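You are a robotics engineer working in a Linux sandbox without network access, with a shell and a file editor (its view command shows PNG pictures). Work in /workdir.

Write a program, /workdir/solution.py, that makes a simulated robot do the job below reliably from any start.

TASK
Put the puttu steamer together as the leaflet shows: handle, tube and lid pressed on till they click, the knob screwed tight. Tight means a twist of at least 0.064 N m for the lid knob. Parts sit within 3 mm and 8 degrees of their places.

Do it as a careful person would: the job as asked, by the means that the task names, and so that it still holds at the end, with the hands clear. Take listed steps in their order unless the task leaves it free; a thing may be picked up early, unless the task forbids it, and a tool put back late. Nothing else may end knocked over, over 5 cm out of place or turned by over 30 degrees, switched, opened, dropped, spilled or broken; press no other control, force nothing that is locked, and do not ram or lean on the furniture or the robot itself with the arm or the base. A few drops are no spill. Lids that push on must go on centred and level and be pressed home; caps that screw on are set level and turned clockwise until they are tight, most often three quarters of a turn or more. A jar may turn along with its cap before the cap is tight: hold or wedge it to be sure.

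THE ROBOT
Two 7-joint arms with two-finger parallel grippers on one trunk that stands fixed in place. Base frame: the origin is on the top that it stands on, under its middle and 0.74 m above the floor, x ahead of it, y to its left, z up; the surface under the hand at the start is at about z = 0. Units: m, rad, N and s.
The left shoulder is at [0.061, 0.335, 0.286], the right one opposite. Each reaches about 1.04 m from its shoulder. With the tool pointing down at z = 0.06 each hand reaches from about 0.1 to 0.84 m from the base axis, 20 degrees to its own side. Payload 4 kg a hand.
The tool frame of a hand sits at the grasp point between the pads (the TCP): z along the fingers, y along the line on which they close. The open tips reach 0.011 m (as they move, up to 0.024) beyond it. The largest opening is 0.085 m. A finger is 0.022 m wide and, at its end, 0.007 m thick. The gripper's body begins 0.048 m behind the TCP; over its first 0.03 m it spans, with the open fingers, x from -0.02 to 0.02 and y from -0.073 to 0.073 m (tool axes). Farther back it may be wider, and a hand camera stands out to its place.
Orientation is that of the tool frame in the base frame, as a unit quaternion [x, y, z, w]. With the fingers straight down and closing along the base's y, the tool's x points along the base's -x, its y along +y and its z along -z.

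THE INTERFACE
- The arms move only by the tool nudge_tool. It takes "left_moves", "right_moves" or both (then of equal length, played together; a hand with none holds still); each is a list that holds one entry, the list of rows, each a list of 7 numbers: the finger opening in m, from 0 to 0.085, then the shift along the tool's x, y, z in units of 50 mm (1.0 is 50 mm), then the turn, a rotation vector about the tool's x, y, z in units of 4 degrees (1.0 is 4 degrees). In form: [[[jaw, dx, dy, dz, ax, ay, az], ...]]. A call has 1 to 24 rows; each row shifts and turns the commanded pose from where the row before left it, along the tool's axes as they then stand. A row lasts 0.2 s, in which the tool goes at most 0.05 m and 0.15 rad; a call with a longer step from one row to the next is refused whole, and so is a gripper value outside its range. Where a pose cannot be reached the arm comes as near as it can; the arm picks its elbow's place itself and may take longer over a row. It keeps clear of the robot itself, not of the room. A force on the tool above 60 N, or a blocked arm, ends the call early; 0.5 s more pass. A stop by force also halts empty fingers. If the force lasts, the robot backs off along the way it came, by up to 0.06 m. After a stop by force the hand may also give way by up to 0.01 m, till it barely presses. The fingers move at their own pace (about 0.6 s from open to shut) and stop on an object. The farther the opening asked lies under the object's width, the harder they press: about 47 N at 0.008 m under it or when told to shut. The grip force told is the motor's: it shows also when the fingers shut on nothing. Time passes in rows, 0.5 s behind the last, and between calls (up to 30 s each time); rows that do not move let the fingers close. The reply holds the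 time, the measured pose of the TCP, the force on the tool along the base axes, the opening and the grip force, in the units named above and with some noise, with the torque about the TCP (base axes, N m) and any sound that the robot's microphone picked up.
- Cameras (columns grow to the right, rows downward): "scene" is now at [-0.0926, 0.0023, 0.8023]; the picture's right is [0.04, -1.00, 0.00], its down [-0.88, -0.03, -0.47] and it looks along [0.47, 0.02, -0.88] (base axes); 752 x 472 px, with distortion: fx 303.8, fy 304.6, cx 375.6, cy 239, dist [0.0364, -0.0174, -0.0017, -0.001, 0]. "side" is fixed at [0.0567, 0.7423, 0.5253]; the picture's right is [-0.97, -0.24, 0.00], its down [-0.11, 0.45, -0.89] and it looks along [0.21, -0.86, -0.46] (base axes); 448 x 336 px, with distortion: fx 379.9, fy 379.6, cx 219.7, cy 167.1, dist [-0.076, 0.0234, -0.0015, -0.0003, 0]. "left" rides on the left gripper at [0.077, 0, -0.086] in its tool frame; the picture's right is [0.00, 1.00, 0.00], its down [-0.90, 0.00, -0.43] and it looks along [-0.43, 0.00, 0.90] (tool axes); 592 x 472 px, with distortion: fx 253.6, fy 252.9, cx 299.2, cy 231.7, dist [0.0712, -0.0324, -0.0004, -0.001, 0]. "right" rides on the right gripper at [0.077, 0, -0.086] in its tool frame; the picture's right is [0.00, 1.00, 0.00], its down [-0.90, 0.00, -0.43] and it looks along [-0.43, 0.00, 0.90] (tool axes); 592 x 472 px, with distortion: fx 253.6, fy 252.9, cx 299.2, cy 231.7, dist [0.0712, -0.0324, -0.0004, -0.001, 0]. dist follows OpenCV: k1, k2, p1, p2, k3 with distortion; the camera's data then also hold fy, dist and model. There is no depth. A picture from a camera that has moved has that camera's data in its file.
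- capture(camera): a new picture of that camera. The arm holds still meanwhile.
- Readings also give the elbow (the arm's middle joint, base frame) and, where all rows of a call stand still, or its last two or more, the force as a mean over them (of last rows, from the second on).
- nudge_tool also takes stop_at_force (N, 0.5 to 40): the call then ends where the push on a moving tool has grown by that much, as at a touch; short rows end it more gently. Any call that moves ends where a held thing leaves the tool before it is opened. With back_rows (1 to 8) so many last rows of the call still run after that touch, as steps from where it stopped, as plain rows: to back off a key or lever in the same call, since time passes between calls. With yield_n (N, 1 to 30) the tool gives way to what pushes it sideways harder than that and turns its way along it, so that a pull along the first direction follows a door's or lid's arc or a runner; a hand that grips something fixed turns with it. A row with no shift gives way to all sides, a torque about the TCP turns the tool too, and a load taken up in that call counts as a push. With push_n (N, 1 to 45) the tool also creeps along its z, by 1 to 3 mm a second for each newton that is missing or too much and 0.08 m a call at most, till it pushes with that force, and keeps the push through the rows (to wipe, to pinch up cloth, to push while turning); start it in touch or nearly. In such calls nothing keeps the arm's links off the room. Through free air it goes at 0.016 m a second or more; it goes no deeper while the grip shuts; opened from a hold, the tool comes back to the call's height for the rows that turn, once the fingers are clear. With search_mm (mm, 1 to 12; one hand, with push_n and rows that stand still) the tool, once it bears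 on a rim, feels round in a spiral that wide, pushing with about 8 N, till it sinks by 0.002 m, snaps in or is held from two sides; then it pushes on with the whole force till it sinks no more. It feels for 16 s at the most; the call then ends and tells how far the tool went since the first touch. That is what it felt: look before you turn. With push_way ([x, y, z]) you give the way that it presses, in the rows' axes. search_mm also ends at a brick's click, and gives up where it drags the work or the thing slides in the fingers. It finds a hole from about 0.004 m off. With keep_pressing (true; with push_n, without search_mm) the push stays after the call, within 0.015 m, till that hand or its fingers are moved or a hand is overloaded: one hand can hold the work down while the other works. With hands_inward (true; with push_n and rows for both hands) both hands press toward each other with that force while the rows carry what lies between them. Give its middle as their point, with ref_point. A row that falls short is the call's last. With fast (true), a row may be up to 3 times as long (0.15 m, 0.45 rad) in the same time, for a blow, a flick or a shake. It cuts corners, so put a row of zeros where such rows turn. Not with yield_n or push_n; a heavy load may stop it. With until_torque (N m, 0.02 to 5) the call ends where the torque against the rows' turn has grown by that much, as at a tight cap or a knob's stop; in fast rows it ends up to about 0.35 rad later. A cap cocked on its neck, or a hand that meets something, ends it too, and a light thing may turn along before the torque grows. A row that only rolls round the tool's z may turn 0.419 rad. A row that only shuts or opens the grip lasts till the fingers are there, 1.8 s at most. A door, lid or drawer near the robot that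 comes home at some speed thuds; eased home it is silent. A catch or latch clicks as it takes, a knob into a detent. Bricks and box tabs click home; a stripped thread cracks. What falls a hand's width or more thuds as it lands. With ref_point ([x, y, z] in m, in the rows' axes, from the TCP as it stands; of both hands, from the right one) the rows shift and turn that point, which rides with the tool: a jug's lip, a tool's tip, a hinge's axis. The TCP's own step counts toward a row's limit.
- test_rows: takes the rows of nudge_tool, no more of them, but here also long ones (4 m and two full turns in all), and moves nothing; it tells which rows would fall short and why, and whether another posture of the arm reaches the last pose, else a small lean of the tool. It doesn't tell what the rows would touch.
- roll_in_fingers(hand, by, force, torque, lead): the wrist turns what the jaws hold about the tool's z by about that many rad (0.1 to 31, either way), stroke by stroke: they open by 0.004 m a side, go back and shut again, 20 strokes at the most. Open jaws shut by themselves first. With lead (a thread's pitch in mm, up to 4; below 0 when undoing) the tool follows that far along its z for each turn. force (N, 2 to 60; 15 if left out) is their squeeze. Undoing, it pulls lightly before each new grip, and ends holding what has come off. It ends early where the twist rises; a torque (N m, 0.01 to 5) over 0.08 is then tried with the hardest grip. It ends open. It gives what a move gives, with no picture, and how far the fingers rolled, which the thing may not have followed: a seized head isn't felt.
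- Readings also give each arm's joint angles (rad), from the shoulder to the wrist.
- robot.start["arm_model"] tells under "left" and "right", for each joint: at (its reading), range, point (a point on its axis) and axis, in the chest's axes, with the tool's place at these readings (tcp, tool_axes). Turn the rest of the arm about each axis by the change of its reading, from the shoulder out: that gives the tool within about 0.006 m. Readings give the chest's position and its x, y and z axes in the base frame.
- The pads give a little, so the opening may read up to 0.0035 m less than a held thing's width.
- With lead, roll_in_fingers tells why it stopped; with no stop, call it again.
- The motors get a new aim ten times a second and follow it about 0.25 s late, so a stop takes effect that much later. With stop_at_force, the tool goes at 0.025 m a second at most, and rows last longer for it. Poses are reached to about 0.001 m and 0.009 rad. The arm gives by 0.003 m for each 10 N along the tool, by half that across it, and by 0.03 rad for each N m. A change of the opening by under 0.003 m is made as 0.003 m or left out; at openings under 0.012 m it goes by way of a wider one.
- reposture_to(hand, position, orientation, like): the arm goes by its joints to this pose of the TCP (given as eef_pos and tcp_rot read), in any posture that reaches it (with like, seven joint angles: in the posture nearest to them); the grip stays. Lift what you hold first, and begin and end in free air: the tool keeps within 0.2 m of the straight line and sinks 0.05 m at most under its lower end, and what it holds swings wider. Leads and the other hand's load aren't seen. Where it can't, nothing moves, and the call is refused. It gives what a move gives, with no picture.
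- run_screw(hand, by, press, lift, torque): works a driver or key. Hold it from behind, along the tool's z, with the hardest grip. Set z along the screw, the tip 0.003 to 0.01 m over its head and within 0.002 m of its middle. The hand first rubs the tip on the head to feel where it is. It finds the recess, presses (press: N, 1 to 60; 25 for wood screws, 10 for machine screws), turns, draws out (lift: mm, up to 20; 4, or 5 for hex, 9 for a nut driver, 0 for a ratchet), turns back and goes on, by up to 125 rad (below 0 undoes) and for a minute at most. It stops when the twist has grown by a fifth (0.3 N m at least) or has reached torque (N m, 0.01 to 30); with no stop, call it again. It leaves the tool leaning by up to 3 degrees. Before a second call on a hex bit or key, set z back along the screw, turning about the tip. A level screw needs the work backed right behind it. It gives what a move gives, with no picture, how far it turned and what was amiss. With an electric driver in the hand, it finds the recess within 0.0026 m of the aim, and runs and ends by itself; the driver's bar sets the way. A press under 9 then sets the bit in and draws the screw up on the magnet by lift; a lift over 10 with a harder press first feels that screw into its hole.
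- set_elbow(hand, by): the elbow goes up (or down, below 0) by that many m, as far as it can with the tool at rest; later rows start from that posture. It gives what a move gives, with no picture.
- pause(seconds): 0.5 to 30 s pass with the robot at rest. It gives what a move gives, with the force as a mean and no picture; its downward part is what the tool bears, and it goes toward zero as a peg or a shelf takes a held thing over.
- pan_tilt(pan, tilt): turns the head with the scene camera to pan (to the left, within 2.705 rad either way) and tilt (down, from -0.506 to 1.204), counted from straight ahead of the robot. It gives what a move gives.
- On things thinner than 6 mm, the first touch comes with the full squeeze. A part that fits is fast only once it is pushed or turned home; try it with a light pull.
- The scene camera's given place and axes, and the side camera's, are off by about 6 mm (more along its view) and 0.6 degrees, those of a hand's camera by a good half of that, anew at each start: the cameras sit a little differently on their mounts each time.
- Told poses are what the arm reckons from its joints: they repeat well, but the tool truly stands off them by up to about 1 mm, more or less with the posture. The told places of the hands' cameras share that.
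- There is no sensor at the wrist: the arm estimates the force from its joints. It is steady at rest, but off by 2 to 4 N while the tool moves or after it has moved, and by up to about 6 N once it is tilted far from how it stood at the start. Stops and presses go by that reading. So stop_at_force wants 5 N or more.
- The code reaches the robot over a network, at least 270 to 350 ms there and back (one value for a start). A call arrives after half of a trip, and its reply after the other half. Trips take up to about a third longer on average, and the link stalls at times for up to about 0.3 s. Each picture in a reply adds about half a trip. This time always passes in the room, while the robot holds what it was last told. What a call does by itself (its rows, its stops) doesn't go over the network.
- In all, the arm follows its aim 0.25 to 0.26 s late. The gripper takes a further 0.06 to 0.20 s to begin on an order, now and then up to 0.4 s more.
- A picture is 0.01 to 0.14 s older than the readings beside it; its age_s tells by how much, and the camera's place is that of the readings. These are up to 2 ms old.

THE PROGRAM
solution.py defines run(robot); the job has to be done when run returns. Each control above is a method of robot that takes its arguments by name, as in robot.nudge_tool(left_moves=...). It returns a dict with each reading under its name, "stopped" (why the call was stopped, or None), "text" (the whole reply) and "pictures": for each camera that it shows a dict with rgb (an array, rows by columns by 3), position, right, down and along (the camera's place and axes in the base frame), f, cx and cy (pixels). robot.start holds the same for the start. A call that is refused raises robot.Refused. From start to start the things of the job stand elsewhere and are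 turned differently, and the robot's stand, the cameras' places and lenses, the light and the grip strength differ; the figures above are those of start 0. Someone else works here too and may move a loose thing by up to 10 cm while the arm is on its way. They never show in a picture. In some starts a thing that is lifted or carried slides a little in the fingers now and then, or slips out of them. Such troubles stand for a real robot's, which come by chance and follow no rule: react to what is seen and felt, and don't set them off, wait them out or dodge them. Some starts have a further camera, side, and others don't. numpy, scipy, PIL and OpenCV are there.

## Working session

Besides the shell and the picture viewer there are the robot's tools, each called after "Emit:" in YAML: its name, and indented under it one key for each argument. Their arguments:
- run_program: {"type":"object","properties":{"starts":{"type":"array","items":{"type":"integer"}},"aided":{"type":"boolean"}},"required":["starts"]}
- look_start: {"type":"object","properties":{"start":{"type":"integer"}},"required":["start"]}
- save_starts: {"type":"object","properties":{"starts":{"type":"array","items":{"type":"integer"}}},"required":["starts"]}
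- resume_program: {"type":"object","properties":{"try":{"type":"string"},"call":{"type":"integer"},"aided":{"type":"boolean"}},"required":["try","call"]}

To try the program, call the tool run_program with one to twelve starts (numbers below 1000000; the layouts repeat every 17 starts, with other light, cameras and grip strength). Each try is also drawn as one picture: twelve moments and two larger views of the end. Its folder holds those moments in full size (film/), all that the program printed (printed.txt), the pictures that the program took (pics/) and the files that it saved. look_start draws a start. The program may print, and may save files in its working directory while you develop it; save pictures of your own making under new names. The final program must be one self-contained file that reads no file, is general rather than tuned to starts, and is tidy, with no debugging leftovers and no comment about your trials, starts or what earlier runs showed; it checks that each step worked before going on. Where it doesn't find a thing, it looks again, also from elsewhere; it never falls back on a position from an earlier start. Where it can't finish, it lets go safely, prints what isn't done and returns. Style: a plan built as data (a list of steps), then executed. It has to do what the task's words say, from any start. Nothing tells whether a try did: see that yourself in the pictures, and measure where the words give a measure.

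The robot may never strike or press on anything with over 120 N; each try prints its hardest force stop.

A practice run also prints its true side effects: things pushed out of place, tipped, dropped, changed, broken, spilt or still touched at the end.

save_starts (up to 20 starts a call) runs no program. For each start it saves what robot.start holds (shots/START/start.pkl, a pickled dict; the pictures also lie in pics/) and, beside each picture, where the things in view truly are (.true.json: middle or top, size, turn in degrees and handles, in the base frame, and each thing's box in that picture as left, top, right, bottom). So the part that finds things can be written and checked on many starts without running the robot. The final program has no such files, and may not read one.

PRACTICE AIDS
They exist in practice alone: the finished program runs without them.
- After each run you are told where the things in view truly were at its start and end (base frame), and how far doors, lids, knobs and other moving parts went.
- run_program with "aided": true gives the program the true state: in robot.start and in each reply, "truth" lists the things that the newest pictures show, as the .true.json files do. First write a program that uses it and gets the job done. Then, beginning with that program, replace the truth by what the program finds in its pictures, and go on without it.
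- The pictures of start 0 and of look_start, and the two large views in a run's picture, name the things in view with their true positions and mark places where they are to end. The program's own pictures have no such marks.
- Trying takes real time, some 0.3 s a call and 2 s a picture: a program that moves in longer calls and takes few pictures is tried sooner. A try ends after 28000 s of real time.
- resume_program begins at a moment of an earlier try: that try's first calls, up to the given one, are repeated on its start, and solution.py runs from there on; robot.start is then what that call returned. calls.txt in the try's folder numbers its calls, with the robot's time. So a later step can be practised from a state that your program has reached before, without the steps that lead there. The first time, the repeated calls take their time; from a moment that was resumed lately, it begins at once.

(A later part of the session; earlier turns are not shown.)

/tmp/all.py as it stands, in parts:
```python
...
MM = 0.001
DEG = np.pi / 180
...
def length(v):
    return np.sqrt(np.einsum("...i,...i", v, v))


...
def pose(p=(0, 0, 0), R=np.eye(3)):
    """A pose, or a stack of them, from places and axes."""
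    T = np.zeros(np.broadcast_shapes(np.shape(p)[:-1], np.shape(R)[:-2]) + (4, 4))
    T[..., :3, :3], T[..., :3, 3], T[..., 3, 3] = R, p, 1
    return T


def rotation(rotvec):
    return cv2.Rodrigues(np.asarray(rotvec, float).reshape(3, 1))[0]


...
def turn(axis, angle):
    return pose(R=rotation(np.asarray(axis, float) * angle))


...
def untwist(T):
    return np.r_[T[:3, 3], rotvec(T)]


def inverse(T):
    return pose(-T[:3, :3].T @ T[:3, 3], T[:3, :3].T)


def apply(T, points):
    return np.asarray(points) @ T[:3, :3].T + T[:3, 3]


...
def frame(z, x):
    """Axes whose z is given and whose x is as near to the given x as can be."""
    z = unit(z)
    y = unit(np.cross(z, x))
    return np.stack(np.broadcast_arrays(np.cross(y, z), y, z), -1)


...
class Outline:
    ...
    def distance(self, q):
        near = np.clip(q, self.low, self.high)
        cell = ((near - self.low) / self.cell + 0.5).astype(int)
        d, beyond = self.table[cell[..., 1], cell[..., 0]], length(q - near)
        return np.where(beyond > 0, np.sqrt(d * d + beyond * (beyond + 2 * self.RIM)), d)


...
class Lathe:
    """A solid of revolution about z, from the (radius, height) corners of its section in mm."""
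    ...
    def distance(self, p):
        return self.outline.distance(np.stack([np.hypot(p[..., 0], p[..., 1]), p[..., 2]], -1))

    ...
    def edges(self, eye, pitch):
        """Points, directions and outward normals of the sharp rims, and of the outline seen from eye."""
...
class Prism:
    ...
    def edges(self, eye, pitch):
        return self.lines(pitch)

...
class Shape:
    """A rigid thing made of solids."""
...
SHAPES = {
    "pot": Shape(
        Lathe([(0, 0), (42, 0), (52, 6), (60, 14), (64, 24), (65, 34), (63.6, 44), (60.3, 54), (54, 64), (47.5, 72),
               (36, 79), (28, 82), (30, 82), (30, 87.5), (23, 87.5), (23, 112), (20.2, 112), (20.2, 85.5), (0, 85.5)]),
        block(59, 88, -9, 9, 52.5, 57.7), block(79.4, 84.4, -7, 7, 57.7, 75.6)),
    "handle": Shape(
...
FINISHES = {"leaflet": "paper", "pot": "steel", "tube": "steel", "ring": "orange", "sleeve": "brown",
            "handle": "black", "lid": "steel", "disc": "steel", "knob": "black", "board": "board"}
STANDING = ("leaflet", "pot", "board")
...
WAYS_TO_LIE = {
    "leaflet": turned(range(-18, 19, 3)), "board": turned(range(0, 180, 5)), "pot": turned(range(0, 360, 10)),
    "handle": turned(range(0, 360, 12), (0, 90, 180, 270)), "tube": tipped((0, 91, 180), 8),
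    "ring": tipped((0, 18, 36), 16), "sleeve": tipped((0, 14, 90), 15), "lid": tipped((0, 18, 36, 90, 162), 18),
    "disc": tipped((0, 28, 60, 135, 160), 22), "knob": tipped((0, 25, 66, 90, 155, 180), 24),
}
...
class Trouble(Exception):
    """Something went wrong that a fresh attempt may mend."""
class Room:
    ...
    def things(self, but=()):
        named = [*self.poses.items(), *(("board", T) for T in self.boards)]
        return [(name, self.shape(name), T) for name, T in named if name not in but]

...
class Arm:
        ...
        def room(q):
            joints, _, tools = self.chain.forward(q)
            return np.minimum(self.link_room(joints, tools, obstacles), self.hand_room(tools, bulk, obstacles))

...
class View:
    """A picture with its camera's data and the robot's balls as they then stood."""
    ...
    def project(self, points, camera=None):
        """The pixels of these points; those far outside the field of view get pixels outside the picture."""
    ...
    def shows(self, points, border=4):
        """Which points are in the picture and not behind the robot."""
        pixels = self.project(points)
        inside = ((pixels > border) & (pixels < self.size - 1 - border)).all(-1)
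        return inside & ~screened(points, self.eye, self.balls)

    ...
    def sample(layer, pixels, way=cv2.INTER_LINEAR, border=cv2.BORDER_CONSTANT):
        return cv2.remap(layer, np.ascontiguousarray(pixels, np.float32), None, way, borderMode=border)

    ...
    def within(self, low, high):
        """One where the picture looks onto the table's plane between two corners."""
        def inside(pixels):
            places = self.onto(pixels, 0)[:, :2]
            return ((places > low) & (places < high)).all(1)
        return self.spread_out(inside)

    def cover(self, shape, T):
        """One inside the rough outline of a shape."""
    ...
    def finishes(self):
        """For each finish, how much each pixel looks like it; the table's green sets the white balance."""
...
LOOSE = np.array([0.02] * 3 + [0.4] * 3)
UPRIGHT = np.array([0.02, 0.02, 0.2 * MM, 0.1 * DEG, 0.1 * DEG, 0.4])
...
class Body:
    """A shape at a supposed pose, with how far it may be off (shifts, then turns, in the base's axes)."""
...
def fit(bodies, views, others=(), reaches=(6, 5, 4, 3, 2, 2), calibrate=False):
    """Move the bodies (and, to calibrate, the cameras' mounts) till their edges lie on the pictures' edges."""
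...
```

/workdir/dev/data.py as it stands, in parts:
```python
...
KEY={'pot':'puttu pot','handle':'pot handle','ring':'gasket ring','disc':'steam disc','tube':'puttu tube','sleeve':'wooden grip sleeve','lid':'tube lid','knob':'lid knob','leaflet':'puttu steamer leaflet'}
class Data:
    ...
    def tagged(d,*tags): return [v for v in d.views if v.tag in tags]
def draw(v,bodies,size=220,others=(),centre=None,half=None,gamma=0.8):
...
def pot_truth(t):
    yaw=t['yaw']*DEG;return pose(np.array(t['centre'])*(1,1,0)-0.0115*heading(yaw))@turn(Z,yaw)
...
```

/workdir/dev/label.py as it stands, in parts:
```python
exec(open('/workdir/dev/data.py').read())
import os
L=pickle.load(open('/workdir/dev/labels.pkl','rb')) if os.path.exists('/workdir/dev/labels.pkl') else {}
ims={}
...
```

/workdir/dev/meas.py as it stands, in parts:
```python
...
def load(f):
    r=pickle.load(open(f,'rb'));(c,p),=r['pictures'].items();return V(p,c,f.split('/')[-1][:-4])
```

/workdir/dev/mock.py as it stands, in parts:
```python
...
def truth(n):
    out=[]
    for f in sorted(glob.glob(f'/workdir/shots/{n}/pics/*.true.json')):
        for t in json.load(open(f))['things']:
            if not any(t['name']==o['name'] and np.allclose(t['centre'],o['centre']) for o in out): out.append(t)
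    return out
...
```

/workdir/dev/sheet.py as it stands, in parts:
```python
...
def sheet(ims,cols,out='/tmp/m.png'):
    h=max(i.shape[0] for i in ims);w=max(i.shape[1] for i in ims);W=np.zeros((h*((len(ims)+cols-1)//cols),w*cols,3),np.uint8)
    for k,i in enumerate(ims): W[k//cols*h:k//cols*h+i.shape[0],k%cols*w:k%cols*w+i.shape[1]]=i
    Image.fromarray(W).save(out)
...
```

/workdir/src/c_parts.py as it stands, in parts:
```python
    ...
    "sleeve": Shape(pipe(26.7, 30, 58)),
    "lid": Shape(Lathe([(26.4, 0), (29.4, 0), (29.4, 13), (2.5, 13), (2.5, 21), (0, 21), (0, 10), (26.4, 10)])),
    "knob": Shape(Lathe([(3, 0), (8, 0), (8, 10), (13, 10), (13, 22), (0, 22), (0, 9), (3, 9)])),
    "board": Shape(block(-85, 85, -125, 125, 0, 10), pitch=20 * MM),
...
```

View /tmp/m.png

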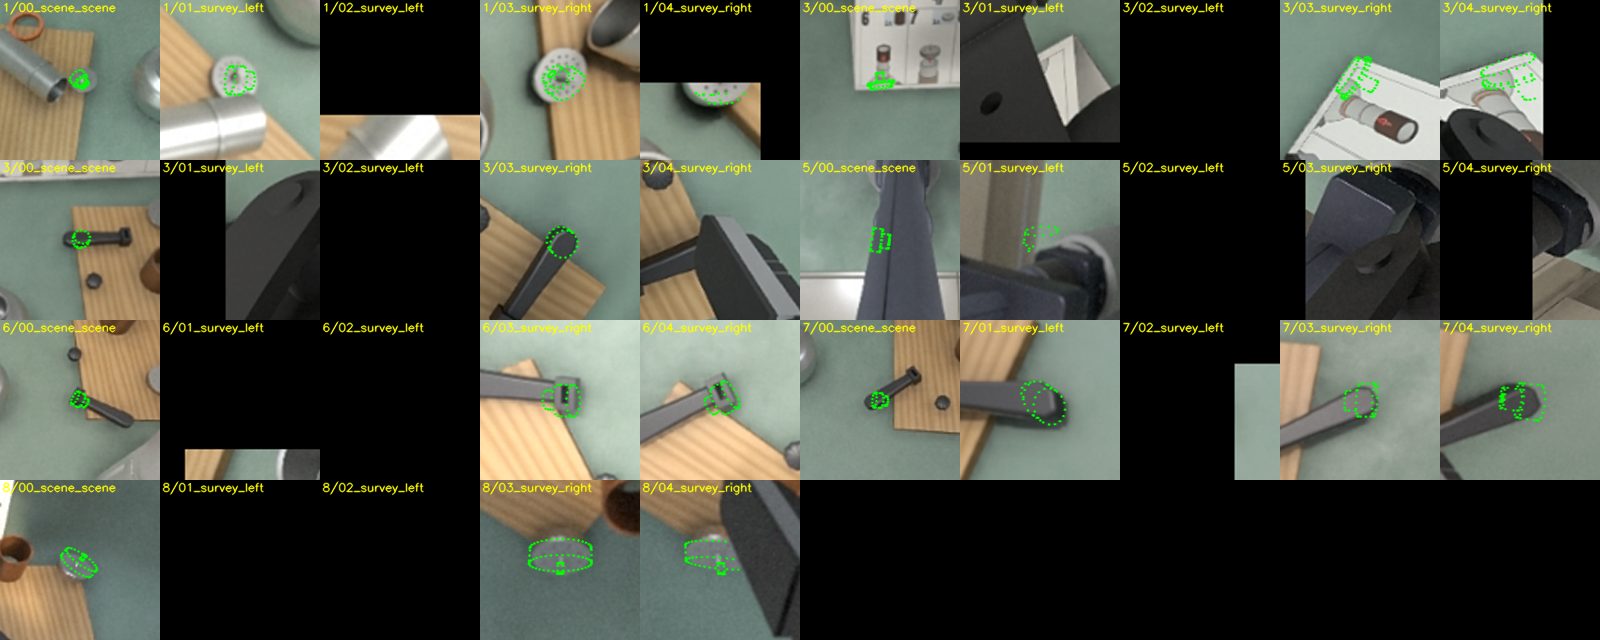

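```bash
cd /workdir; cat > src/j_search.py <<'EOF'


# ---------------------------------------------------------------- finding things in pictures

def measure_table(room, view):
    """Set the table's bounds from where its green ends in the scene camera's picture."""
    xs, ys = np.arange(0, 1.0, 5 * MM), np.arange(-1.1, 1.1, 5 * MM)
    grid = np.stack([*np.meshgrid(xs, ys, indexing="ij"), np.zeros((len(xs), len(ys)))], -1)
    green = np.uint8(view.sample(view.finishes["table"] * view.unmasked, view.project(grid)) > 0.5)
    _, labels, sizes, _ = cv2.connectedComponentsWithStats(cv2.morphologyEx(green, cv2.MORPH_OPEN, np.ones((5, 5))))
    green = (labels > 0) & (sizes[labels, cv2.CC_STAT_AREA] > 400)
    if green.sum() < 8000:
        raise Trouble("the table does not show")
    room.back = xs[green.sum(1) > 25].max() - 0.01
    room.right, room.left = ys[green.sum(0) > 12][[0, -1]] + (0.01, -0.01)


def rivals(name, other):
    """Whether two things can look alike in colour."""
    return any({FINISHES[name], FINISHES[other]} <= alike for alike in ({"steel", "black"}, {"orange", "brown"}))


class Window:
    """A square of one view around a place, facing the camera, to be compared with a shape's silhouettes."""

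    CELLS = 15

    def __init__(self, view, layer, centre, radius, reach):
        self.eye, self.cell = view.eye, radius / self.CELLS
        self.axes, self.depth = frame(centre - self.eye, view.pose[:3, 0]), length(centre - self.eye)
        self.inner = int(self.CELLS / np.sqrt(max(1 - (radius / self.depth) ** 2, 0.3))) + 4
        self.slide = int(1.2 * reach / self.cell) + 3
        steps = (np.arange(4 * (self.inner + self.slide) + 2) / 2 - 0.25 - self.inner - self.slide) * self.cell
        plane = centre + np.stack(np.meshgrid(steps, steps), -1) @ self.axes[:, :2].T
        fine = view.sample(layer, view.project(plane))
        self.vote, self.say = cv2.split(cv2.resize(fine, None, fx=0.5, fy=0.5, interpolation=cv2.INTER_AREA))
        self.weight = min(1, radius * view.focal[0] / self.depth / 20)

    def cells(self, points):
        p = (points - self.eye) @ self.axes
        return p[..., :2] * (self.depth / self.cell) / np.maximum(p[..., 2:], 0.01)

    def compare(self, skin, centre, places):
        """The vote for the shape with this skin if moved from the centre to each place, and how much of it shows."""
        side = 2 * self.inner + 1
        dots = np.clip(np.round(self.cells(skin + centre) - self.cells(centre) + self.inner), 0, side - 1).astype(int)
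        inside = np.zeros((side, side), np.float32)
        inside[dots[:, 1], dots[:, 0]] = 1
        inside = cv2.morphologyEx(inside, cv2.MORPH_CLOSE, np.ones((3, 3)))
        halo = cv2.dilate(inside, cv2.getStructuringElement(cv2.MORPH_ELLIPSE, (7, 7))) - inside
        inside, halo = inside / inside.sum(), 0.8 * halo / max(halo.sum(), 1)
        maps = np.dstack([cv2.matchTemplate(self.vote, inside - halo, cv2.TM_CCORR),
                          cv2.matchTemplate(self.say, inside, cv2.TM_CCORR)])
        return self.weight * View.sample(maps, self.cells(places) + self.slide)


class Search:
    """The search for one thing in some views: by its colour, then by its silhouette, then by its edges."""

    def __init__(self, room, name, views, shunned=()):
        self.room, self.name, self.views, self.shape = room, name, views, room.shape(name)
        self.shunned = np.reshape(shunned, (-1, 3))
        self.known = room.things(but=(name, "board") if name != "board" else ())
        self.layers = [self.clues(view) for view in views]

    def clues(self, view):
        """Two layers: where the view shows the thing's colour, and where it can tell."""
        usable = view.unmasked * view.within(*(self.room.bounds + [(0.1, 0.02), (-0.02, -0.02)]))
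        for other, shape, T in self.known:
            if other in STANDING or self.name == "board" or rivals(self.name, other):
                usable = usable * (1 - view.cover(shape, T))
        return np.dstack([usable * view.finishes[FINISHES[self.name]], usable])

    def vacant(self, places):
        """Which places neither other things nor earlier misses rule out."""
        free = (length(places[..., None, :2] - self.shunned[:, :2]) > 0.02).all(-1)
        for _, shape, T in () if self.name == "board" else self.known:
            free &= shape.distance(apply(inverse(T), places)) > 9 * MM
        return free

    def spots(self, count=5):
        """The places on the table where most of the thing's colour shows."""
        cell, size = 4 * MM, self.shape.radius
        axes = [np.arange(low, high, cell) for low, high in self.room.bounds.T]
        grid = np.stack(np.meshgrid(*axes, [min(self.shape.centre[2], 0.05) + 8 * MM], indexing="ij"), -1)[:, :, 0]
        vote, say = np.moveaxis(sum(view.sample(layer, view.project(grid))
                                    for view, layer in zip(self.views, self.layers)), -1, 0)
        share = cv2.GaussianBlur(vote / (say + 0.5), (0, 0), 0.5 * size / cell)
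        found = []
        while len(found) < count and share.max() > 0.03:
            found.append(grid[np.unravel_index(share.argmax(), share.shape)])
            share[length(grid - found[-1]) < max(1.5 * size, 0.04)] = 0
        return found

    def poses(self, centre, reach, aloft=False):
        """(Score, pose) for each way of lying at its best place near the centre, the best first."""
        shape = self.shape
        windows = [Window(view, layer, centre, shape.radius, reach) for view, layer in zip(self.views, self.layers)]
        windows = [window for window in windows if window.say.mean() > 0.05]
        steps = np.arange(-reach, reach + 1e-6, max(shape.radius / Window.CELLS / 1.5, reach / 20))
        lifts = steps[::3] if aloft else (0,) if self.name in STANDING else (0, 5 * MM, 10 * MM)
        offsets = np.stack(np.meshgrid(steps, steps, lifts, indexing="ij"), -1).reshape(len(steps), -1, 3)
        vacant = aloft or self.vacant(centre + offsets)
        points, found = shape.skin(round(shape.radius / 11, 4)) - shape.centre, []
        for R in WAYS_TO_LIE[self.name] if windows else ():
            skin = points @ R.T
            rest = centre if aloft else np.r_[centre[:2], -skin[:, 2].min()]
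            vote, say = np.moveaxis(sum(window.compare(skin, rest, rest + offsets) for window in windows), -1, 0)
            score = vacant * vote / (say + 0.3 * max(window.weight for window in windows))
            best = np.unravel_index(score.argmax(), score.shape)
            found.append((score[best], pose(rest + offsets[best] - R @ shape.centre, R)))
        return sorted(found, key=lambda pair: -pair[0])

    def find(self, near=None, reach=0.03, tries=2, aloft=False):
        """The thing as it best fits the views, near a place or anywhere on the table; None if it does not show."""
        reach = max(reach, 0.6 * self.shape.radius)
        rough = [found[0] for place in (self.spots() if near is None else [near])
                 if (found := self.poses(place, reach, aloft))]
        if not rough:
            return None
        place = apply(max(rough, key=lambda pair: pair[0])[1], self.shape.centre)
        options = self.poses(place, 0.25 * self.shape.radius, aloft)
        bodies = []
        for score, T in options[:tries]:
            if score > max(0.2, options[0][0] - 0.25):
                bodies.append(Body(self.shape, T, UPRIGHT if self.name in STANDING else LOOSE))
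                bodies[-1].score = score
                fit(bodies[-1:], self.views, [(shape, T) for name, shape, T in self.known if name not in STANDING[::2]])
        return max(bodies, key=lambda body: body.evidence, default=None)
EOF
cat > /tmp/t.py <<'EOF'
exec(open('/workdir/dev/data.py').read())
L=pickle.load(open('/workdir/dev/labels.pkl','rb'))
ims=[]
sel={'a':[0,1,2,3,4],'s':[5],'0':[0]}[sys.argv[1]]
for n in range(9):
    d=Data(f'/workdir/runs/024_start{n}','0[0-5]*.pkl');room=d.room
    if len(sys.argv)>2: d.eyes.mounts.update(L[n]['mounts'])
    T={}
    for v in d.views[::-1]: T.update(v.truth)
    views=[d.views[k] for k in sel]
    for v in views[::-1]: T.update(v.truth)
    t0=time.time();measure_table(room,d.views[0]);out=f'{n} '
    for name in [*FINISHES,'board']:
        b=Search(room,name,views).find()
        if b is None: out+=f'| {name} NONE ';continue
        if name=='board': room.boards.append(b.T);e=min(length(b.centre-t['centre']) for t in views[0].boards)
        else: room.poses[name]=b.T;e=length(b.centre-T[name]['centre'])
        out+=f'| {name[:3]} {e*1e3:.0f}{"!!!" if e>0.02 else ""} {b.score:.2f} {b.support:.2f} '
        if e>0.02 and name!='board':
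            ims+=[draw(v,[b],size=160,centre=v.project(b.centre),half=50) for v in views]
    print(out,f'{time.time()-t0:.1f}s')
if ims: sheet(ims,10,f'/tmp/m{sys.argv[1]}.png')
EOF
python /tmp/t.py a cal & python /tmp/t.py s cal > /tmp/o2; wait; echo; cat /tmp/o2
```

```text
0 | lea 2 0.57 0.46 | pot 1 0.61 0.53 | tub 1 0.64 0.45 | rin 1 0.62 0.66 | sle 1 0.64 0.62 | han 6 0.55 0.46 | lid 7 0.77 0.61 | dis 13 0.67 0.54 | kno 2 0.55 0.34 | boa 0 0.80 0.60 | boa 1 0.74 0.62  14.2s
1 | lea 3 0.57 0.48 | pot 1 0.59 0.47 | tub 2 0.65 0.42 | rin 2 0.57 0.62 | sle 5 0.68 0.46 | han 9 0.60 0.43 | lid 18 0.75 0.41 | dis 2 0.70 0.51 | kno 7 0.52 0.30 | boa 2 0.79 0.72 | boa 1 0.74 0.59  13.5s
2 | lea 13 0.63 0.61 | pot 1 0.55 0.53 | tub 1 0.54 0.30 | rin 1 0.46 0.65 | sle 1 0.21 0.61 | han 8 0.66 0.42 | lid 1 0.75 0.51 | dis 1 0.70 0.59 | kno 3 0.52 0.30 | boa 0 0.77 0.65 | boa 1 0.76 0.72  11.1s
3 | lea 18 0.58 0.50 | pot 1 0.59 0.47 | tub 2 0.61 0.48 | rin 2 0.60 0.60 | sle 2 0.55 0.55 | han 4 0.51 0.40 | lid 5 0.68 0.29 | dis 9 0.54 0.40 | kno 2 0.44 0.33 | boa 2 0.70 0.47 | boa 1 0.71 0.67  10.4s
4 | lea 13 0.55 0.73 | pot 1 0.60 0.51 | tub 1 0.62 0.51 | rin 2 0.44 0.67 | sle 3 0.48 0.40 | han 7 0.56 0.38 | lid 7 0.56 0.33 | dis 11 0.52 0.46 | kno 6 0.50 0.40 | boa 2 0.79 0.51 | boa 2 0.78 0.70  11.3s
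5 | lea 9 0.68 0.57 | pot 1 0.53 0.48 | tub 2 0.58 0.46 | rin 3 0.61 0.69 | sle 2 0.52 0.63 | han 1 0.59 0.49 | lid 7 0.73 0.36 | dis 1 0.73 0.54 | kno 3 0.57 0.46 | boa 3 0.79 0.53 | boa 1 0.77 0.61  10.8s
6 | lea 3 0.61 0.46 | pot 0 0.56 0.52 | tub 6 0.55 0.35 | rin 1 0.49 0.69 | sle 3 0.64 0.57 | han 17 0.60 0.43 | lid 8 0.74 0.30 | dis 1 0.70 0.44 | kno 2 0.48 0.32 | boa 1 0.80 0.58 | boa 1 0.75 0.66  12.0s
7 | lea 3 0.57 0.42 | pot 5 0.59 0.29 | tub 4 0.59 0.29 | rin 2 0.54 0.58 | sle 3 0.59 0.52 | han 5 0.50 0.34 | lid 7 0.63 0.24 | dis 7 0.61 0.45 | kno 1 0.47 0.33 | boa 1 0.76 0.63 | boa 1 0.74 0.63  11.3s
8 | lea 2 0.63 0.58 | pot 1 0.62 0.46 | tub 2 0.63 0.41 | rin 1 0.59 0.74 | sle 1 0.54 0.45 | han 6 0.58 0.39 | lid 502!!! 0.57 0.29 | dis 484!!! 0.55 0.26 | kno 5 0.59 0.32 | boa 1 0.76 0.59 | boa 0 0.75 0.55  10.7s

0 | lea 1 0.52 0.59 | pot 7 0.52 0.43 | tub 56!!! 0.54 0.33 | rin 10 0.55 0.61 | sle 6 0.56 0.49 | han 17 0.45 0.45 | lid 8 0.62 0.62 | dis 12 0.66 0.67 | kno 6 0.29 0.38 | boa 8 0.62 0.45 | boa 5 0.63 0.55  3.0s
1 | lea 10 0.51 0.56 | pot 2 0.51 0.21 | tub 25!!! 0.50 0.52 | rin 12 0.45 0.65 | sle 5 0.56 0.50 | han 16 0.46 0.56 | lid 14 0.66 0.48 | dis 12 0.65 0.58 | kno 6 0.32 0.40 | boa 7 0.65 0.64 | boa 7 0.59 0.54  3.4s
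2 | lea 14 0.53 0.61 | pot 7 0.49 0.42 | tub 13 0.52 0.47 | rin 7 0.58 0.76 | sle 12 0.40 0.61 | han 6 0.48 0.55 | lid 7 0.65 0.52 | dis 4 0.62 0.45 | kno 13 0.35 0.45 | boa 9 0.60 0.63 | boa 7 0.60 0.67  3.2s
3 | lea 21!!! 0.54 0.58 | pot 15 0.51 0.23 | tub 30!!! 0.54 0.45 | rin 17 0.57 0.63 | sle 21!!! 0.62 0.54 | han 19 0.41 0.51 | lid 21!!! 0.64 0.67 | dis 22!!! 0.67 0.65 | kno 18 0.34 0.39 | boa 16 0.59 0.61 | boa 17 0.57 0.65  2.7s
4 | lea 10 0.54 0.53 | pot 10 0.53 0.50 | tub 11 0.51 0.54 | rin 8 0.54 0.75 | sle 20!!! 0.57 0.57 | handle NONE | lid 19 0.61 0.37 | dis 11 0.47 0.50 | kno 160!!! 0.41 0.26 | boa 11 0.67 0.59 | boa 12 0.65 0.70  2.9s
5 | lea 19 0.55 0.71 | pot 8 0.52 0.44 | tub 10 0.47 0.43 | rin 8 0.49 0.71 | sle 21!!! 0.60 0.57 | han 8 0.50 0.44 | lid 12 0.63 0.58 | disc NONE | kno 12 0.34 0.37 | boa 8 0.65 0.67 | boa 7 0.63 0.67  2.8s
6 | lea 20!!! 0.53 0.44 | pot 2 0.51 0.27 | tub 49!!! 0.48 0.33 | rin 10 0.36 0.89 | sle 22!!! 0.66 0.59 | han 16 0.45 0.55 | lid 12 0.66 0.49 | dis 24!!! 0.61 0.54 | kno 13 0.39 0.48 | boa 12 0.65 0.68 | boa 14 0.61 0.57  2.6s
7 | lea 19 0.49 0.75 | pot 15 0.52 0.43 | tub 23!!! 0.51 0.51 | rin 15 0.48 0.71 | sle 17 0.61 0.57 | han 14 0.46 0.53 | lid 21!!! 0.58 0.54 | dis 20!!! 0.63 0.55 | kno 14 0.34 0.48 | boa 17 0.61 0.65 | boa 16 0.60 0.58  2.7s
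8 | lea 9 0.51 0.57 | pot 7 0.51 0.36 | tub 31!!! 0.50 0.47 | rin 6 0.48 0.67 | sle 25!!! 0.47 0.53 | han 22!!! 0.45 0.67 | lid 19 0.58 0.36 | dis 3 0.63 0.58 | knob NONE | boa 17 0.62 0.48 | boa 8 0.60 0.54  2.4s
```

```bash
cd /workdir; cat > /tmp/t2.py <<'EOF'
exec(open('/workdir/dev/data.py').read())
L=pickle.load(open('/workdir/dev/labels.pkl','rb'))
for n in (0,3,7):
    d=Data(f'/workdir/runs/024_start{n}','0[0-5]*.pkl');room=d.room
    d.eyes.mounts.update(L[n]['mounts'])
    print(n,untwist(L[n]['mounts']['scene'])*1e3)
    for k in (0,5):
        v=d.views[k];print(v.name,v.told[:3,3],v.told[:3,2]*100)
        b=Body(SHAPES['pot'],L[n]['pot'],UPRIGHT);fit([b],[v],reaches=(8,6,5,4,3,2,2));print(b.moved*1e3,b.support)
ims=[draw(d.views[k],[Body(SHAPES['pot'],L[n]['pot'])],400) for k in (0,5)]
sheet(ims,2)
EOF
python /tmp/t2.py
```

```text
0 [0. 0. 0. 0. 0. 0.]
0/00_scene_scene [-0.09  0.    0.8 ] [ 45.52   0.07 -89.04]
[-6.15 -1.81 -0.01 -0.06 -0.04 -9.48] 0.42888029887315127
0/05_scene_scene [-0.09  0.    0.8 ] [ 45.52   0.07 -89.04]
[-6.53 -1.62 -0.   -0.06 -0.06 -9.68] 0.4283726360708903
3 [0. 0. 0. 0. 0. 0.]
3/00_scene_scene [-0.09 -0.    0.8 ] [ 45.45   0.   -89.08]
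[ -6.7   -0.31   0.    -0.01  -0.   -45.28] 0.23607144753024745
3/05_scene_scene [-0.09 -0.    0.8 ] [ 45.45   0.   -89.08]
[ -6.86  -0.36   0.     0.    -0.03 -44.55] 0.2345906732364313
7 [0. 0. 0. 0. 0. 0.]
7/00_scene_scene [-0.09  0.    0.8 ] [ 45.54  -0.03 -89.03]
[ -3.01  14.3   -0.     0.    -0.01 -13.51] 0.39229022188651214
7/05_scene_scene [-0.09  0.    0.8 ] [ 45.54  -0.03 -89.03]
[ -3.16  14.43  -0.    -0.     0.01 -15.71] 0.37679861674621745
```

```bash
cd /workdir; cat > /tmp/t2.py <<'EOF'
exec(open('/workdir/dev/data.py').read())
L=pickle.load(open('/workdir/dev/labels.pkl','rb'))
for n in map(int,sys.argv[1:]):
    d=Data(f'/workdir/runs/024_start{n}');room=d.room
    for mode in (0,1):
        for c in d.eyes.mounts: d.eyes.mounts[c]=np.eye(4)
        t0=time.time()
        P=pot_truth(d.views[0].truth['pot']);bs=[Body(SHAPES['pot'],P,UPRIGHT)]
        if mode: bs+=[Body(SHAPES['board'],pose(np.array(t['centre'])*(1,1,0))@turn(Z,t['yaw']*DEG),UPRIGHT) for t in d.views[5].boards]
        fit(bs,[d.views[5]]+d.tagged('pot','survey'),reaches=(12,10,8,6,5,4,3,2,2),calibrate=True)
        out=f'{n} {mode} {time.time()-t0:.1f}s '+' '.join(f'{b.moved[:2]*1e3} {b.support:.2f}' for b in bs)+'\n    '
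        for name in list(KEY)[1:-1]:
            vs=[v for v in d.tagged(name) if name in v.truth]
            if not vs or name not in L[n]: continue
            t=vs[0].truth[name];vs=[v for v in vs if np.allclose(v.truth[name]['centre'],t['centre'],atol=0.0015)]
            b=Body(SHAPES[name],L[n][name]);fit([b],vs,reaches=(5,4,3,2,2,2))
            out+=f' {name[:3]} '+np.array2string((b.centre-t['centre'])*1e3,precision=1)
        print(out)
EOF
python /tmp/t2.py 0 1 2 3 > /tmp/o1 & python /tmp/t2.py 4 5 6 7 8 > /tmp/o2; wait; cat /tmp/o1 /tmp/o2
```

```text
0 0 2.2s [0.06 0.12] 0.49
     han [-0.1 -0.  -0.1] rin [-0.4 -0.5 -0.2] dis [-0.3  0.8  0.3] tub [ 0.1  0.4 -0.2] sle [ 0.5  0.3 -0.1] lid [ 0.2  0.3 -1.9] kno [ 0.5  0.8 -2.2]
0 1 4.6s [ 0.35 -0.11] 0.48 [ 0.28 -1.7 ] 0.59 [0.99 0.71] 0.64
     han [0.3 0.2 0.4] rin [-0.3 -0.4  0.1] dis [-0.2  0.8  0.6] tub [-0.   0.4  0.3] sle [0.5 0.4 0.8] lid [ 0.3  0.4 -1.1] kno [ 0.8  0.6 -2. ]
1 0 1.9s [ 0.38 -0.11] 0.42
     han [-0.8 -0.4 -0.1] rin [ 0.9  0.5 -1.5] dis [ 0.2 -0.8  0.6] tub [ 0.4 -0.  -0.8] sle [-0.6  0.3 -0.3] lid [-0.1  0.2 -1.5] kno [-0.1  0.5 -0. ]
1 1 7.3s [0.24 0.05] 0.41 [ 0.89 -1.01] 0.51 [0.14 1.15] 0.55
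     han [-0.7 -0.2  0.4] rin [ 0.9 -0.1 -0.9] dis [ 0.1 -1.   1.1] tub [ 0.5 -0.3  0.1] sle [-0.6  0.5  0.1] lid [ 0.2  0.3 -1.1] kno [-0.1  0.7  0.1]
2 0 5.8s [0.34 0.39] 0.47
     han [-1.3 -0.9 -0.2] rin [-0.4 -0.6 -0.4] dis [0.6 0.1 0.4] tub [-0.3 -0.4 -0.4] sle [-0.2  0.6  0.6] lid [-0.5  0.2 -1.2] kno [-1.2  0.7 -3.5]
2 1 6.8s [0.23 0.52] 0.47 [ 0.02 -0.98] 0.50 [-0.32  1.37] 0.62
     han [-1.1 -0.7 -0. ] rin [-0.5 -0.6  0.3] dis [0.3 0.1 1.1] tub [-0.2 -0.4  0.4] sle [-0.1  0.8  0.8] lid [-0.3  0.3 -1.1] kno [-1.2  0.9 -3.5]
3 0 1.8s [-0.04 -0.34] 0.49
     han [ 0.  -0.9 -0.9] rin [ 0.1  0.6 -1.2] dis [-0.5  0.2 -0.7] tub [-0.3 -0.8 -0.6] sle [-0.1 -0.1 -0.2] lid [-0.1 -0.1 -1.4] kno [ 0.6 -0.3 -2.7]
3 1 6.8s [ 0.31 -0.45] 0.48 [ 1.03 -1.22] 0.58 [0.56 1.49] 0.60
     han [ 0.3 -0.8 -0.1] rin [ 0.3 -0.  -0.3] dis [0.  0.1 0.5] tub [-0.1 -1.1  0.5] sle [0.3 0.1 0.4] lid [ 0.2  0.3 -0.7] kno [ 0.8  0.1 -2.3]
4 0 2.3s [-0.22 -0.38] 0.47
     han [-0.4 -0.7 -0.6] rin [ 0.4 -0.8 -1.5] dis [0.3 0.2 0.1] tub [ 0.3 -1.3 -1.2] sle [-1.1  0.2 -0.9] lid [-0.6 -0.1 -1.2] kno [ 0.  -1.1 -1.8]
4 1 4.2s [-0.23 -0.28] 0.46 [ 0.16 -1.92] 0.51 [-0.09  0.61] 0.43
     han [-0.2 -0.8 -0.2] rin [ 0.3 -0.4 -0.5] dis [0.6 0.4 1.1] tub [ 0.4 -0.7  0.1] sle [-0.8  0.2 -0.6] lid [-0.3 -0.2 -1. ] kno [ 0.  -0.9 -2. ]
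5 0 1.9s [0.27 0.48] 0.48
     han [-0.2 -0.  -0.4] rin [ 0.8  0.2 -0.7] dis [ 0.1  1.1 -0.6] tub [ 1.  -6.7 -6.7] sle [-0.3  0.  -0.4] lid [-0.8  0.2 -1.8] kno [-0.2  6.4 -9.3]
5 1 7.3s [0.48 0.48] 0.47 [0.08 1.44] 0.62 [ 2.67 -0.32] 0.51
     han [-0.1 -0.  -0.2] rin [ 1.   0.2 -0.1] dis [ 0.7  1.1 -0.2] tub [  2.4 -17.5 -18.6] sle [-0.3  0.  -0. ] lid [-0.8  0.1 -1.5] kno [-0.2  6.6 -9.5]
6 0 5.7s [-0.68 -0.03] 0.50
     han [-0.5  1.  -0.4] rin [-0.1 -0.3  0.5] dis [ 0.2 -0.6  1. ] tub [-5.6  3.1  4.8] sle [-0.5  0.7 -1.2] lid [ 0.5  0.2 -2.1] kno [ 0.1  0.6 -1.9]
6 1 6.9s [-0.41 -0.22] 0.49 [-0.61 -1.72] 0.46 [0.14 0.94] 0.57
     han [-0.2  0.8  0.2] rin [-0.1 -0.3  0.9] dis [-0.2 -0.5  1.4] tub [-2.2  3.5  4.3] sle [-0.2  0.8 -0.6] lid [ 0.6  0.3 -1.5] kno [ 0.1  0.5 -1.8]
7 0 1.9s [-0.2  -0.46] 0.43
     han [-0.4 -0.4  0.1] rin [-0.6 -0.4 -0.2] dis [-0.2 -0.3  0.6] tub [-0.  -0.5 -0.1] sle [-1.2 -0.2 -0.1] lid [-0.5 -0.7 -1.3] kno [-0.  -0.1 -1.5]
7 1 6.6s [-0.02 -0.58] 0.42 [-0.54  0.91] 0.52 [-0.37 -2.21] 0.49
     han [-0.2 -0.4  0.4] rin [-0.3 -0.5  0.2] dis [-0.2 -0.9  1. ] tub [ 0.4 -0.5  0.3] sle [-1.  -0.1  0.3] lid [-0.3 -0.5 -0.9] kno [-0.1 -0.1 -1.6]
8 0 0.7s [-0.82 -0.05] 0.45
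     han [-1.5  1.3 -0.2] rin [ 0.1 -0.3  0.6] dis [-0.1 -0.2 -0.4] tub [-0.7 -0.1 -0.2] sle [-1.   0.9 -0.3] lid [-0.6  1.8  0.3] kno [-0.1  0.6  0.2]
8 1 1.1s [-0.6  -0.22] 0.45 [-0.54 -1.17] 0.51 [-0.44  0.35] 0.49
     han [-1.3  1.1 -0. ] rin [0.4 0.  0.9] dis [-0.   0.  -0.2] tub [-0.7  0.1  0.3] sle [-0.9  0.9 -0.1] lid [-0.5  1.7  0.6] kno [-0.1  0.5  0.3]
```

```bash
cd /workdir; export OMP_NUM_THREADS=1 OPENBLAS_NUM_THREADS=1; cat > /tmp/t2.py <<'EOF'
exec(open('/workdir/dev/data.py').read())
L=pickle.load(open('/workdir/dev/labels.pkl','rb'))
ims={'knob':[],'lid':[]}
for n in (0,1,2,3,4,6,7,8):
    d=Data(f'/workdir/runs/024_start{n}','2*.pkl');d.eyes.mounts.update(L[n]['mounts'])
    for name in ims:
        for v in d.tagged(name):
            if name not in v.truth: continue
            b=Body(SHAPES[name],L[n][name]);c=v.project(b.centre);h=1.3*SHAPES[name].radius*253/length(b.centre-v.eye)
            ims[name].append(draw(v,[],size=200,centre=c,half=h,gamma=0.6))
sheet(ims['knob'][:16]+ims['lid'][:16],8)
EOF
python /tmp/t2.py
```

```text
(no output)
```

View /tmp/m.png

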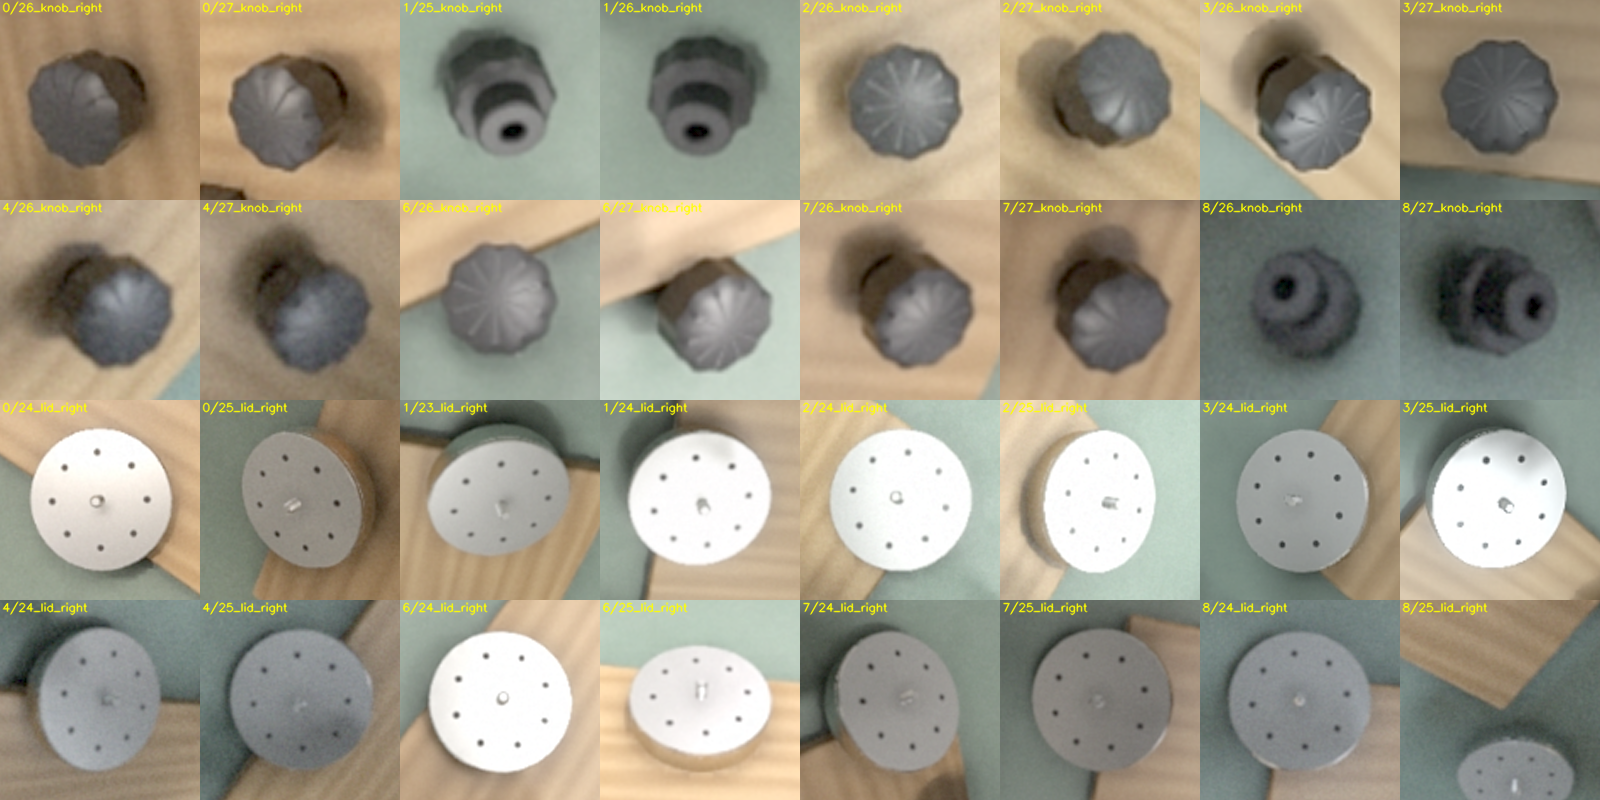

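```bash
cd /workdir; export OMP_NUM_THREADS=1 OPENBLAS_NUM_THREADS=1; cat > /tmp/t2.py <<'EOF'
exec(open('/workdir/dev/data.py').read())
L=pickle.load(open('/workdir/dev/labels.pkl','rb'))
name=sys.argv[1];cases=[]
for n in (0,1,2,3,4,6,7,8):
    d=Data(f'/workdir/runs/024_start{n}','2*.pkl');d.eyes.mounts.update(L[n]['mounts'])
    vs=[v for v in d.tagged(name) if name in v.truth];t=vs[0].truth[name]
    if not np.allclose(vs[1].truth[name]['centre'],t['centre'],atol=0.001): continue
    R=L[n][name][:3,:3]
    if t['tilt']<1: R=np.eye(3)
    if t['tilt']>179: R=rotation(X*np.pi)
    cases.append((vs,np.array(t['centre']),R));print(n,t['size'] if 'size' in t else '',t['tilt'],t['centre'])
def shape(p):
    if name=='knob': r,zr,zu,rc=p;return Shape(Lathe([(2.8,0),(rc,0),(rc,zu),(r,zu),(r,zr),(0,22),(0,9),(2.8,9)]))
    r,zt,rs,zs=p;return Shape(Lathe([(26.4,0),(r,0),(r,zt),(rs,zt),(rs,zs),(0,zs),(0,10),(26.4,10)]))
def score(p,show=False):
    S=shape(p);tot=0;es=[]
    for vs,c,R in cases:
        cz=(11 if name=='knob' else 10.5)*MM
        b=Body(S,pose(c-R[:,2]*cz,R),LOOSE if show else np.array([0.5*MM,0.5*MM,0.1*MM,0.02,0.02,0.02]));fit([b],vs,reaches=(3,2,2,2));tot+=b.support;es.append(b.moved[2]*1e3)
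    if show: print(np.array(es))
    return tot/len(cases)
p=np.array([12.6,20,10,8.0] if name=='knob' else [29.4,12,2.5,20.]);best=score(p);print(p,best)
for step in (1,0.5,0.25):
    for it in range(2):
        for k in range(4):
            for s in (step,-step):
                q=p.copy();q[k]+=s;v=score(q)
                if v>best: p,best=q,v;break
    print(p,best)
score(p,True)
EOF
python /tmp/t2.py knob > /tmp/o1 & python /tmp/t2.py lid > /tmp/o2; wait; cat /tmp/o1 /tmp/o2
```

```text
0 [0.026, 0.026, 0.022] 0 [0.293, -0.267, 0.021]
1 [0.026, 0.026, 0.022] 180 [0.304, -0.214, 0.011]
2 [0.026, 0.026, 0.022] 0 [0.402, -0.35, 0.021]
3 [0.026, 0.026, 0.022] 0 [0.298, -0.251, 0.021]
4 [0.026, 0.026, 0.022] 0 [0.284, -0.276, 0.021]
6 [0.026, 0.026, 0.022] 4 [0.323, -0.293, 0.011]
7 [0.026, 0.026, 0.022] 0 [0.25, -0.215, 0.021]
8 [0.026, 0.026, 0.022] 180 [0.143, -0.366, 0.011]
[12.6 20.  10.   8. ] 0.5469492927100901
[12.6 19.  10.   8. ] 0.5615560526377867
[12.6 19.5 10.   7.5] 0.5714838875370566
[12.6  19.75 10.25  7.5 ] 0.5775017011865456
[ 0.08  0.41 -0.63  0.16  0.38  0.64  0.77  1.  ]
0 [0.059, 0.059, 0.021] 0 [0.373, -0.331, 0.021]
1 [0.059, 0.059, 0.021] 0 [0.431, -0.399, 0.021]
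2 [0.059, 0.059, 0.021] 0 [0.229, -0.297, 0.021]
3 [0.059, 0.059, 0.021] 0 [0.428, -0.389, 0.021]
4 [0.059, 0.059, 0.021] 20 [0.321, -0.402, 0.02]
6 [0.059, 0.059, 0.021] 0 [0.266, -0.445, 0.021]
7 [0.059, 0.059, 0.021] 18 [0.454, -0.281, 0.019]
[29.4 12.   2.5 20. ] 0.6235628005257332
[29.4 12.   2.5 18. ] 0.6338839123341844
[29.4 12.   2.5 18. ] 0.6338839123341844
[29.4  12.    2.5  18.25] 0.6350032131798494
[-0.77 -0.36 -0.25 -0.09 -0.27 -0.95 -0.07]
```

```bash
cd /workdir; python - <<'EOF'
s=open('src/c_parts.py').read()
s=s.replace('''(29.4, 13), (2.5, 13), (2.5, 21), (0, 21), (0, 10)''','''(29.4, 12), (2.5, 12), (2.5, 20), (0, 20), (0, 10)''')
s=s.replace('''[(3, 0), (8, 0), (8, 10), (13, 10), (13, 22), (0, 22), (0, 9), (3, 9)]''','''[(2.8, 0), (7.7, 0), (7.7, 10), (12.6, 10), (12.6, 19.7), (0, 22), (0, 9), (2.8, 9)]''')
open('src/c_parts.py','w').write(s)
EOF
ls runs; for r in runs/007* runs/013* runs/016* runs/018* runs/02[1-3]*; do echo "=== $r"; sed -n '/^def run/,$p' $r/solution.py | grep -n "push_n\|roll_in\|search_mm" | cut -c1-260; done; cat dev/lib1.py | sed -n 1,80p | cut -c1-220
```

```text
002_start0
003_start0
004_start0
005_start0
006_start0
007_start0
008_start0
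009_start0
010_start0
011_start0
012_start0
013_start0
014_start0
015_start0
016_start0
017_start0
018_start0
019_start0
020_start0
021_start0
022_start3
023_start3
023_start5
024_start0
024_start1
024_start2
024_start3
024_start4
024_start5
024_start6
024_start7
024_start8
025_start13
025_start23
025_start5
025_start6
=== runs/007_start0
14:    b.line('left',N,still=10,push_n=35,push_way=(N[:3,:3].T@-Z).tolist(),keep_pressing=True);b.truth('pot')
17:        b.line(h,b.cmd[h],still=6,push_n=f);b.say('left','')
=== runs/013_start0
=== runs/016_start0
=== runs/018_start0
14:        b.line(h,b.cmd[h],push_n=f,still=4)
=== runs/021_start0
6:    b.line(h,b.cmd[h],push_n=8,search_mm=3,still=2);tr();b.line(h,b.T(h),still=1)
8:        b.last=robot.roll_in_fingers(hand=h,by=by,force=15,torque=tq,lead=1.0);b.say(h,'roll');print(b.last['stopped']);tr()
=== runs/022_start3
=== runs/023_start3
=== runs/023_start5
import pickle
from PIL import Image
np.set_printoptions(precision=2,suppress=True,linewidth=200)
def tool(p,x,z=-Z): return pose(p,frame(z,x))
def tip(w): return 0.011+np.sqrt(0.0571**2-(w/2-0.005)**2)-0.043
class Bot:
    def __init__(b,robot):
        s=robot.start;b.r=robot;b.last=s;b.jaw={h:min(.085,s[h+'_gripper_width']) if s[h+'_finger_force']<5 else 0 for h in HANDS}
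        am=s.get('arm_model') or pickle.load(open('/workdir/shots/0/start.pkl','rb'))['arm_model']
        b.C={h:Chain(am[h],pose((0,0,0.2858))) for h in HANDS};b.cmd={h:b.T(h) for h in HANDS}
    def T(b,h): return pose(b.last[h+'_eef_pos'],Rotation.from_quat(b.last[h+'_tcp_rot']).as_matrix())
    mute=False
    def say(b,h,what,T=None):
        if b.mute and not b.last['stopped']: return
        L=b.last;extra={k:v for k,v in L.items() if not (k.startswith(('left_','right_','chest','head','stopped')) or k in('text','time_s','pictures','truth','stopped','arm_model') or 'allow' in k)}
        print(f"{L['time_s']:.0f} {h[0]} {what} p",np.array(L[h+'_eef_pos'])*1e3,'' if T is None else f"err {(b.T(h)-T)[:3,3]*1e3} {gap(b.T(h),T)[1]/DEG:.1f}",'F',L[h+'_ft_force'],'M',L[h+'_torque'],'w',L[h+'_gripper_wid
    def goto(b,h,T,sw=None):
        sws=np.array([0,.2,-.2,.4,-.4,.6,-.6,.9,-.9]) if sw is None else np.array([sw])
        q,ok=b.C[h].solve(np.repeat(T[None],len(sws),0),sws,np.ones(len(sws)));ok&=b.C[h].slack(q)>0.08
        assert ok.any(),q
        q0=np.array(b.last[h+'_joint angles']);q1=q[ok][0];n=int(np.ceil(abs(q1-q0).max()/0.8))
        for k in range(1,n+1):
            qk=q0+(q1-q0)*k/n;Tk=T if k==n else b.C[h].forward(qk[None])[2][0]
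            try: b.last=b.r.reposture_to(hand=h,position=Tk[:3,3].tolist(),orientation=Rotation.from_matrix(Tk[:3,:3]).as_quat().tolist(),like=qk.tolist());b.cmd[h]=Tk
            except b.r.Refused as e: print('refused',k,n,q0,q1,qk,Tk[:3,3],e);raise
            if b.last['stopped']: b.say(h,'goto',T);raise SystemError('stopped')
    def line(b,h,T,jaw=None,step=0.02,still=0,quiet=False,**kw):
        A=b.cmd[h];d,a=gap(A,T);n=int(max(1,np.ceil(d/step),np.ceil(a/0.12)));rows=[]
        if jaw is not None: b.jaw[h]=jaw
        for k in range(n):
            v=untwist(inverse(between(A,T,k/n))@between(A,T,(k+1)/n));rows.append([float(b.jaw[h]),*(v[:3]/0.05).tolist(),*(v[3:]/DEG/4).tolist()])
        rows+=[[float(b.jaw[h]),0,0,0,0,0,0]]*still
        for i in range(0,len(rows),24):
            b.last=b.r.nudge_tool(**{h+'_moves':[rows[i:i+24]]},**kw)
            if b.last['stopped']: break
        b.cmd[h]=b.T(h) if b.last['stopped'] or 'push_n' in kw or 'yield_n' in kw else T
        if not quiet or b.last['stopped']: b.say(h,f'line {[k for k in kw if k!="push_way"] or ""}',T)
        if any('out of reach' in k for k in b.last): b.say(h,'short');raise ValueError('short')
        if b.last['stopped'] and not kw: print(b.last['stopped']);raise SystemError('stopped')
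    def up(b,h,d,**kw): b.line(h,shifted(b.cmd[h],Z*d),**kw)
    def grip(b,h,w): b.line(h,b.cmd[h],w)
    def shot(b,cam,name):
        r=b.r.capture(camera=cam);Image.fromarray(r['pictures'][cam]['rgb']).save(f'{name}.png');r['state']=b.last;pickle.dump(r,open(f'{name}.pkl','wb'));return r
    def truth(b,*names):
        for t in b.r.capture(camera='scene')['truth']:
            if any(n in t['name'] for n in names): print('   TRUE',t['name'],t['centre'],t['yaw'],t['tilt'],t['foot_top_z'])
    def where(b,name,cam='scene'):
        return np.array([t for t in b.r.capture(camera=cam)['truth'] if name in t['name']][0]['centre'])
    def thing(b,name,cam='scene'):
        return [t for t in b.r.capture(camera=cam)['truth'] if name in t['name']][0]
POT=np.array([0.2375,-0.027,0]);U=heading(-108.4*DEG)
```

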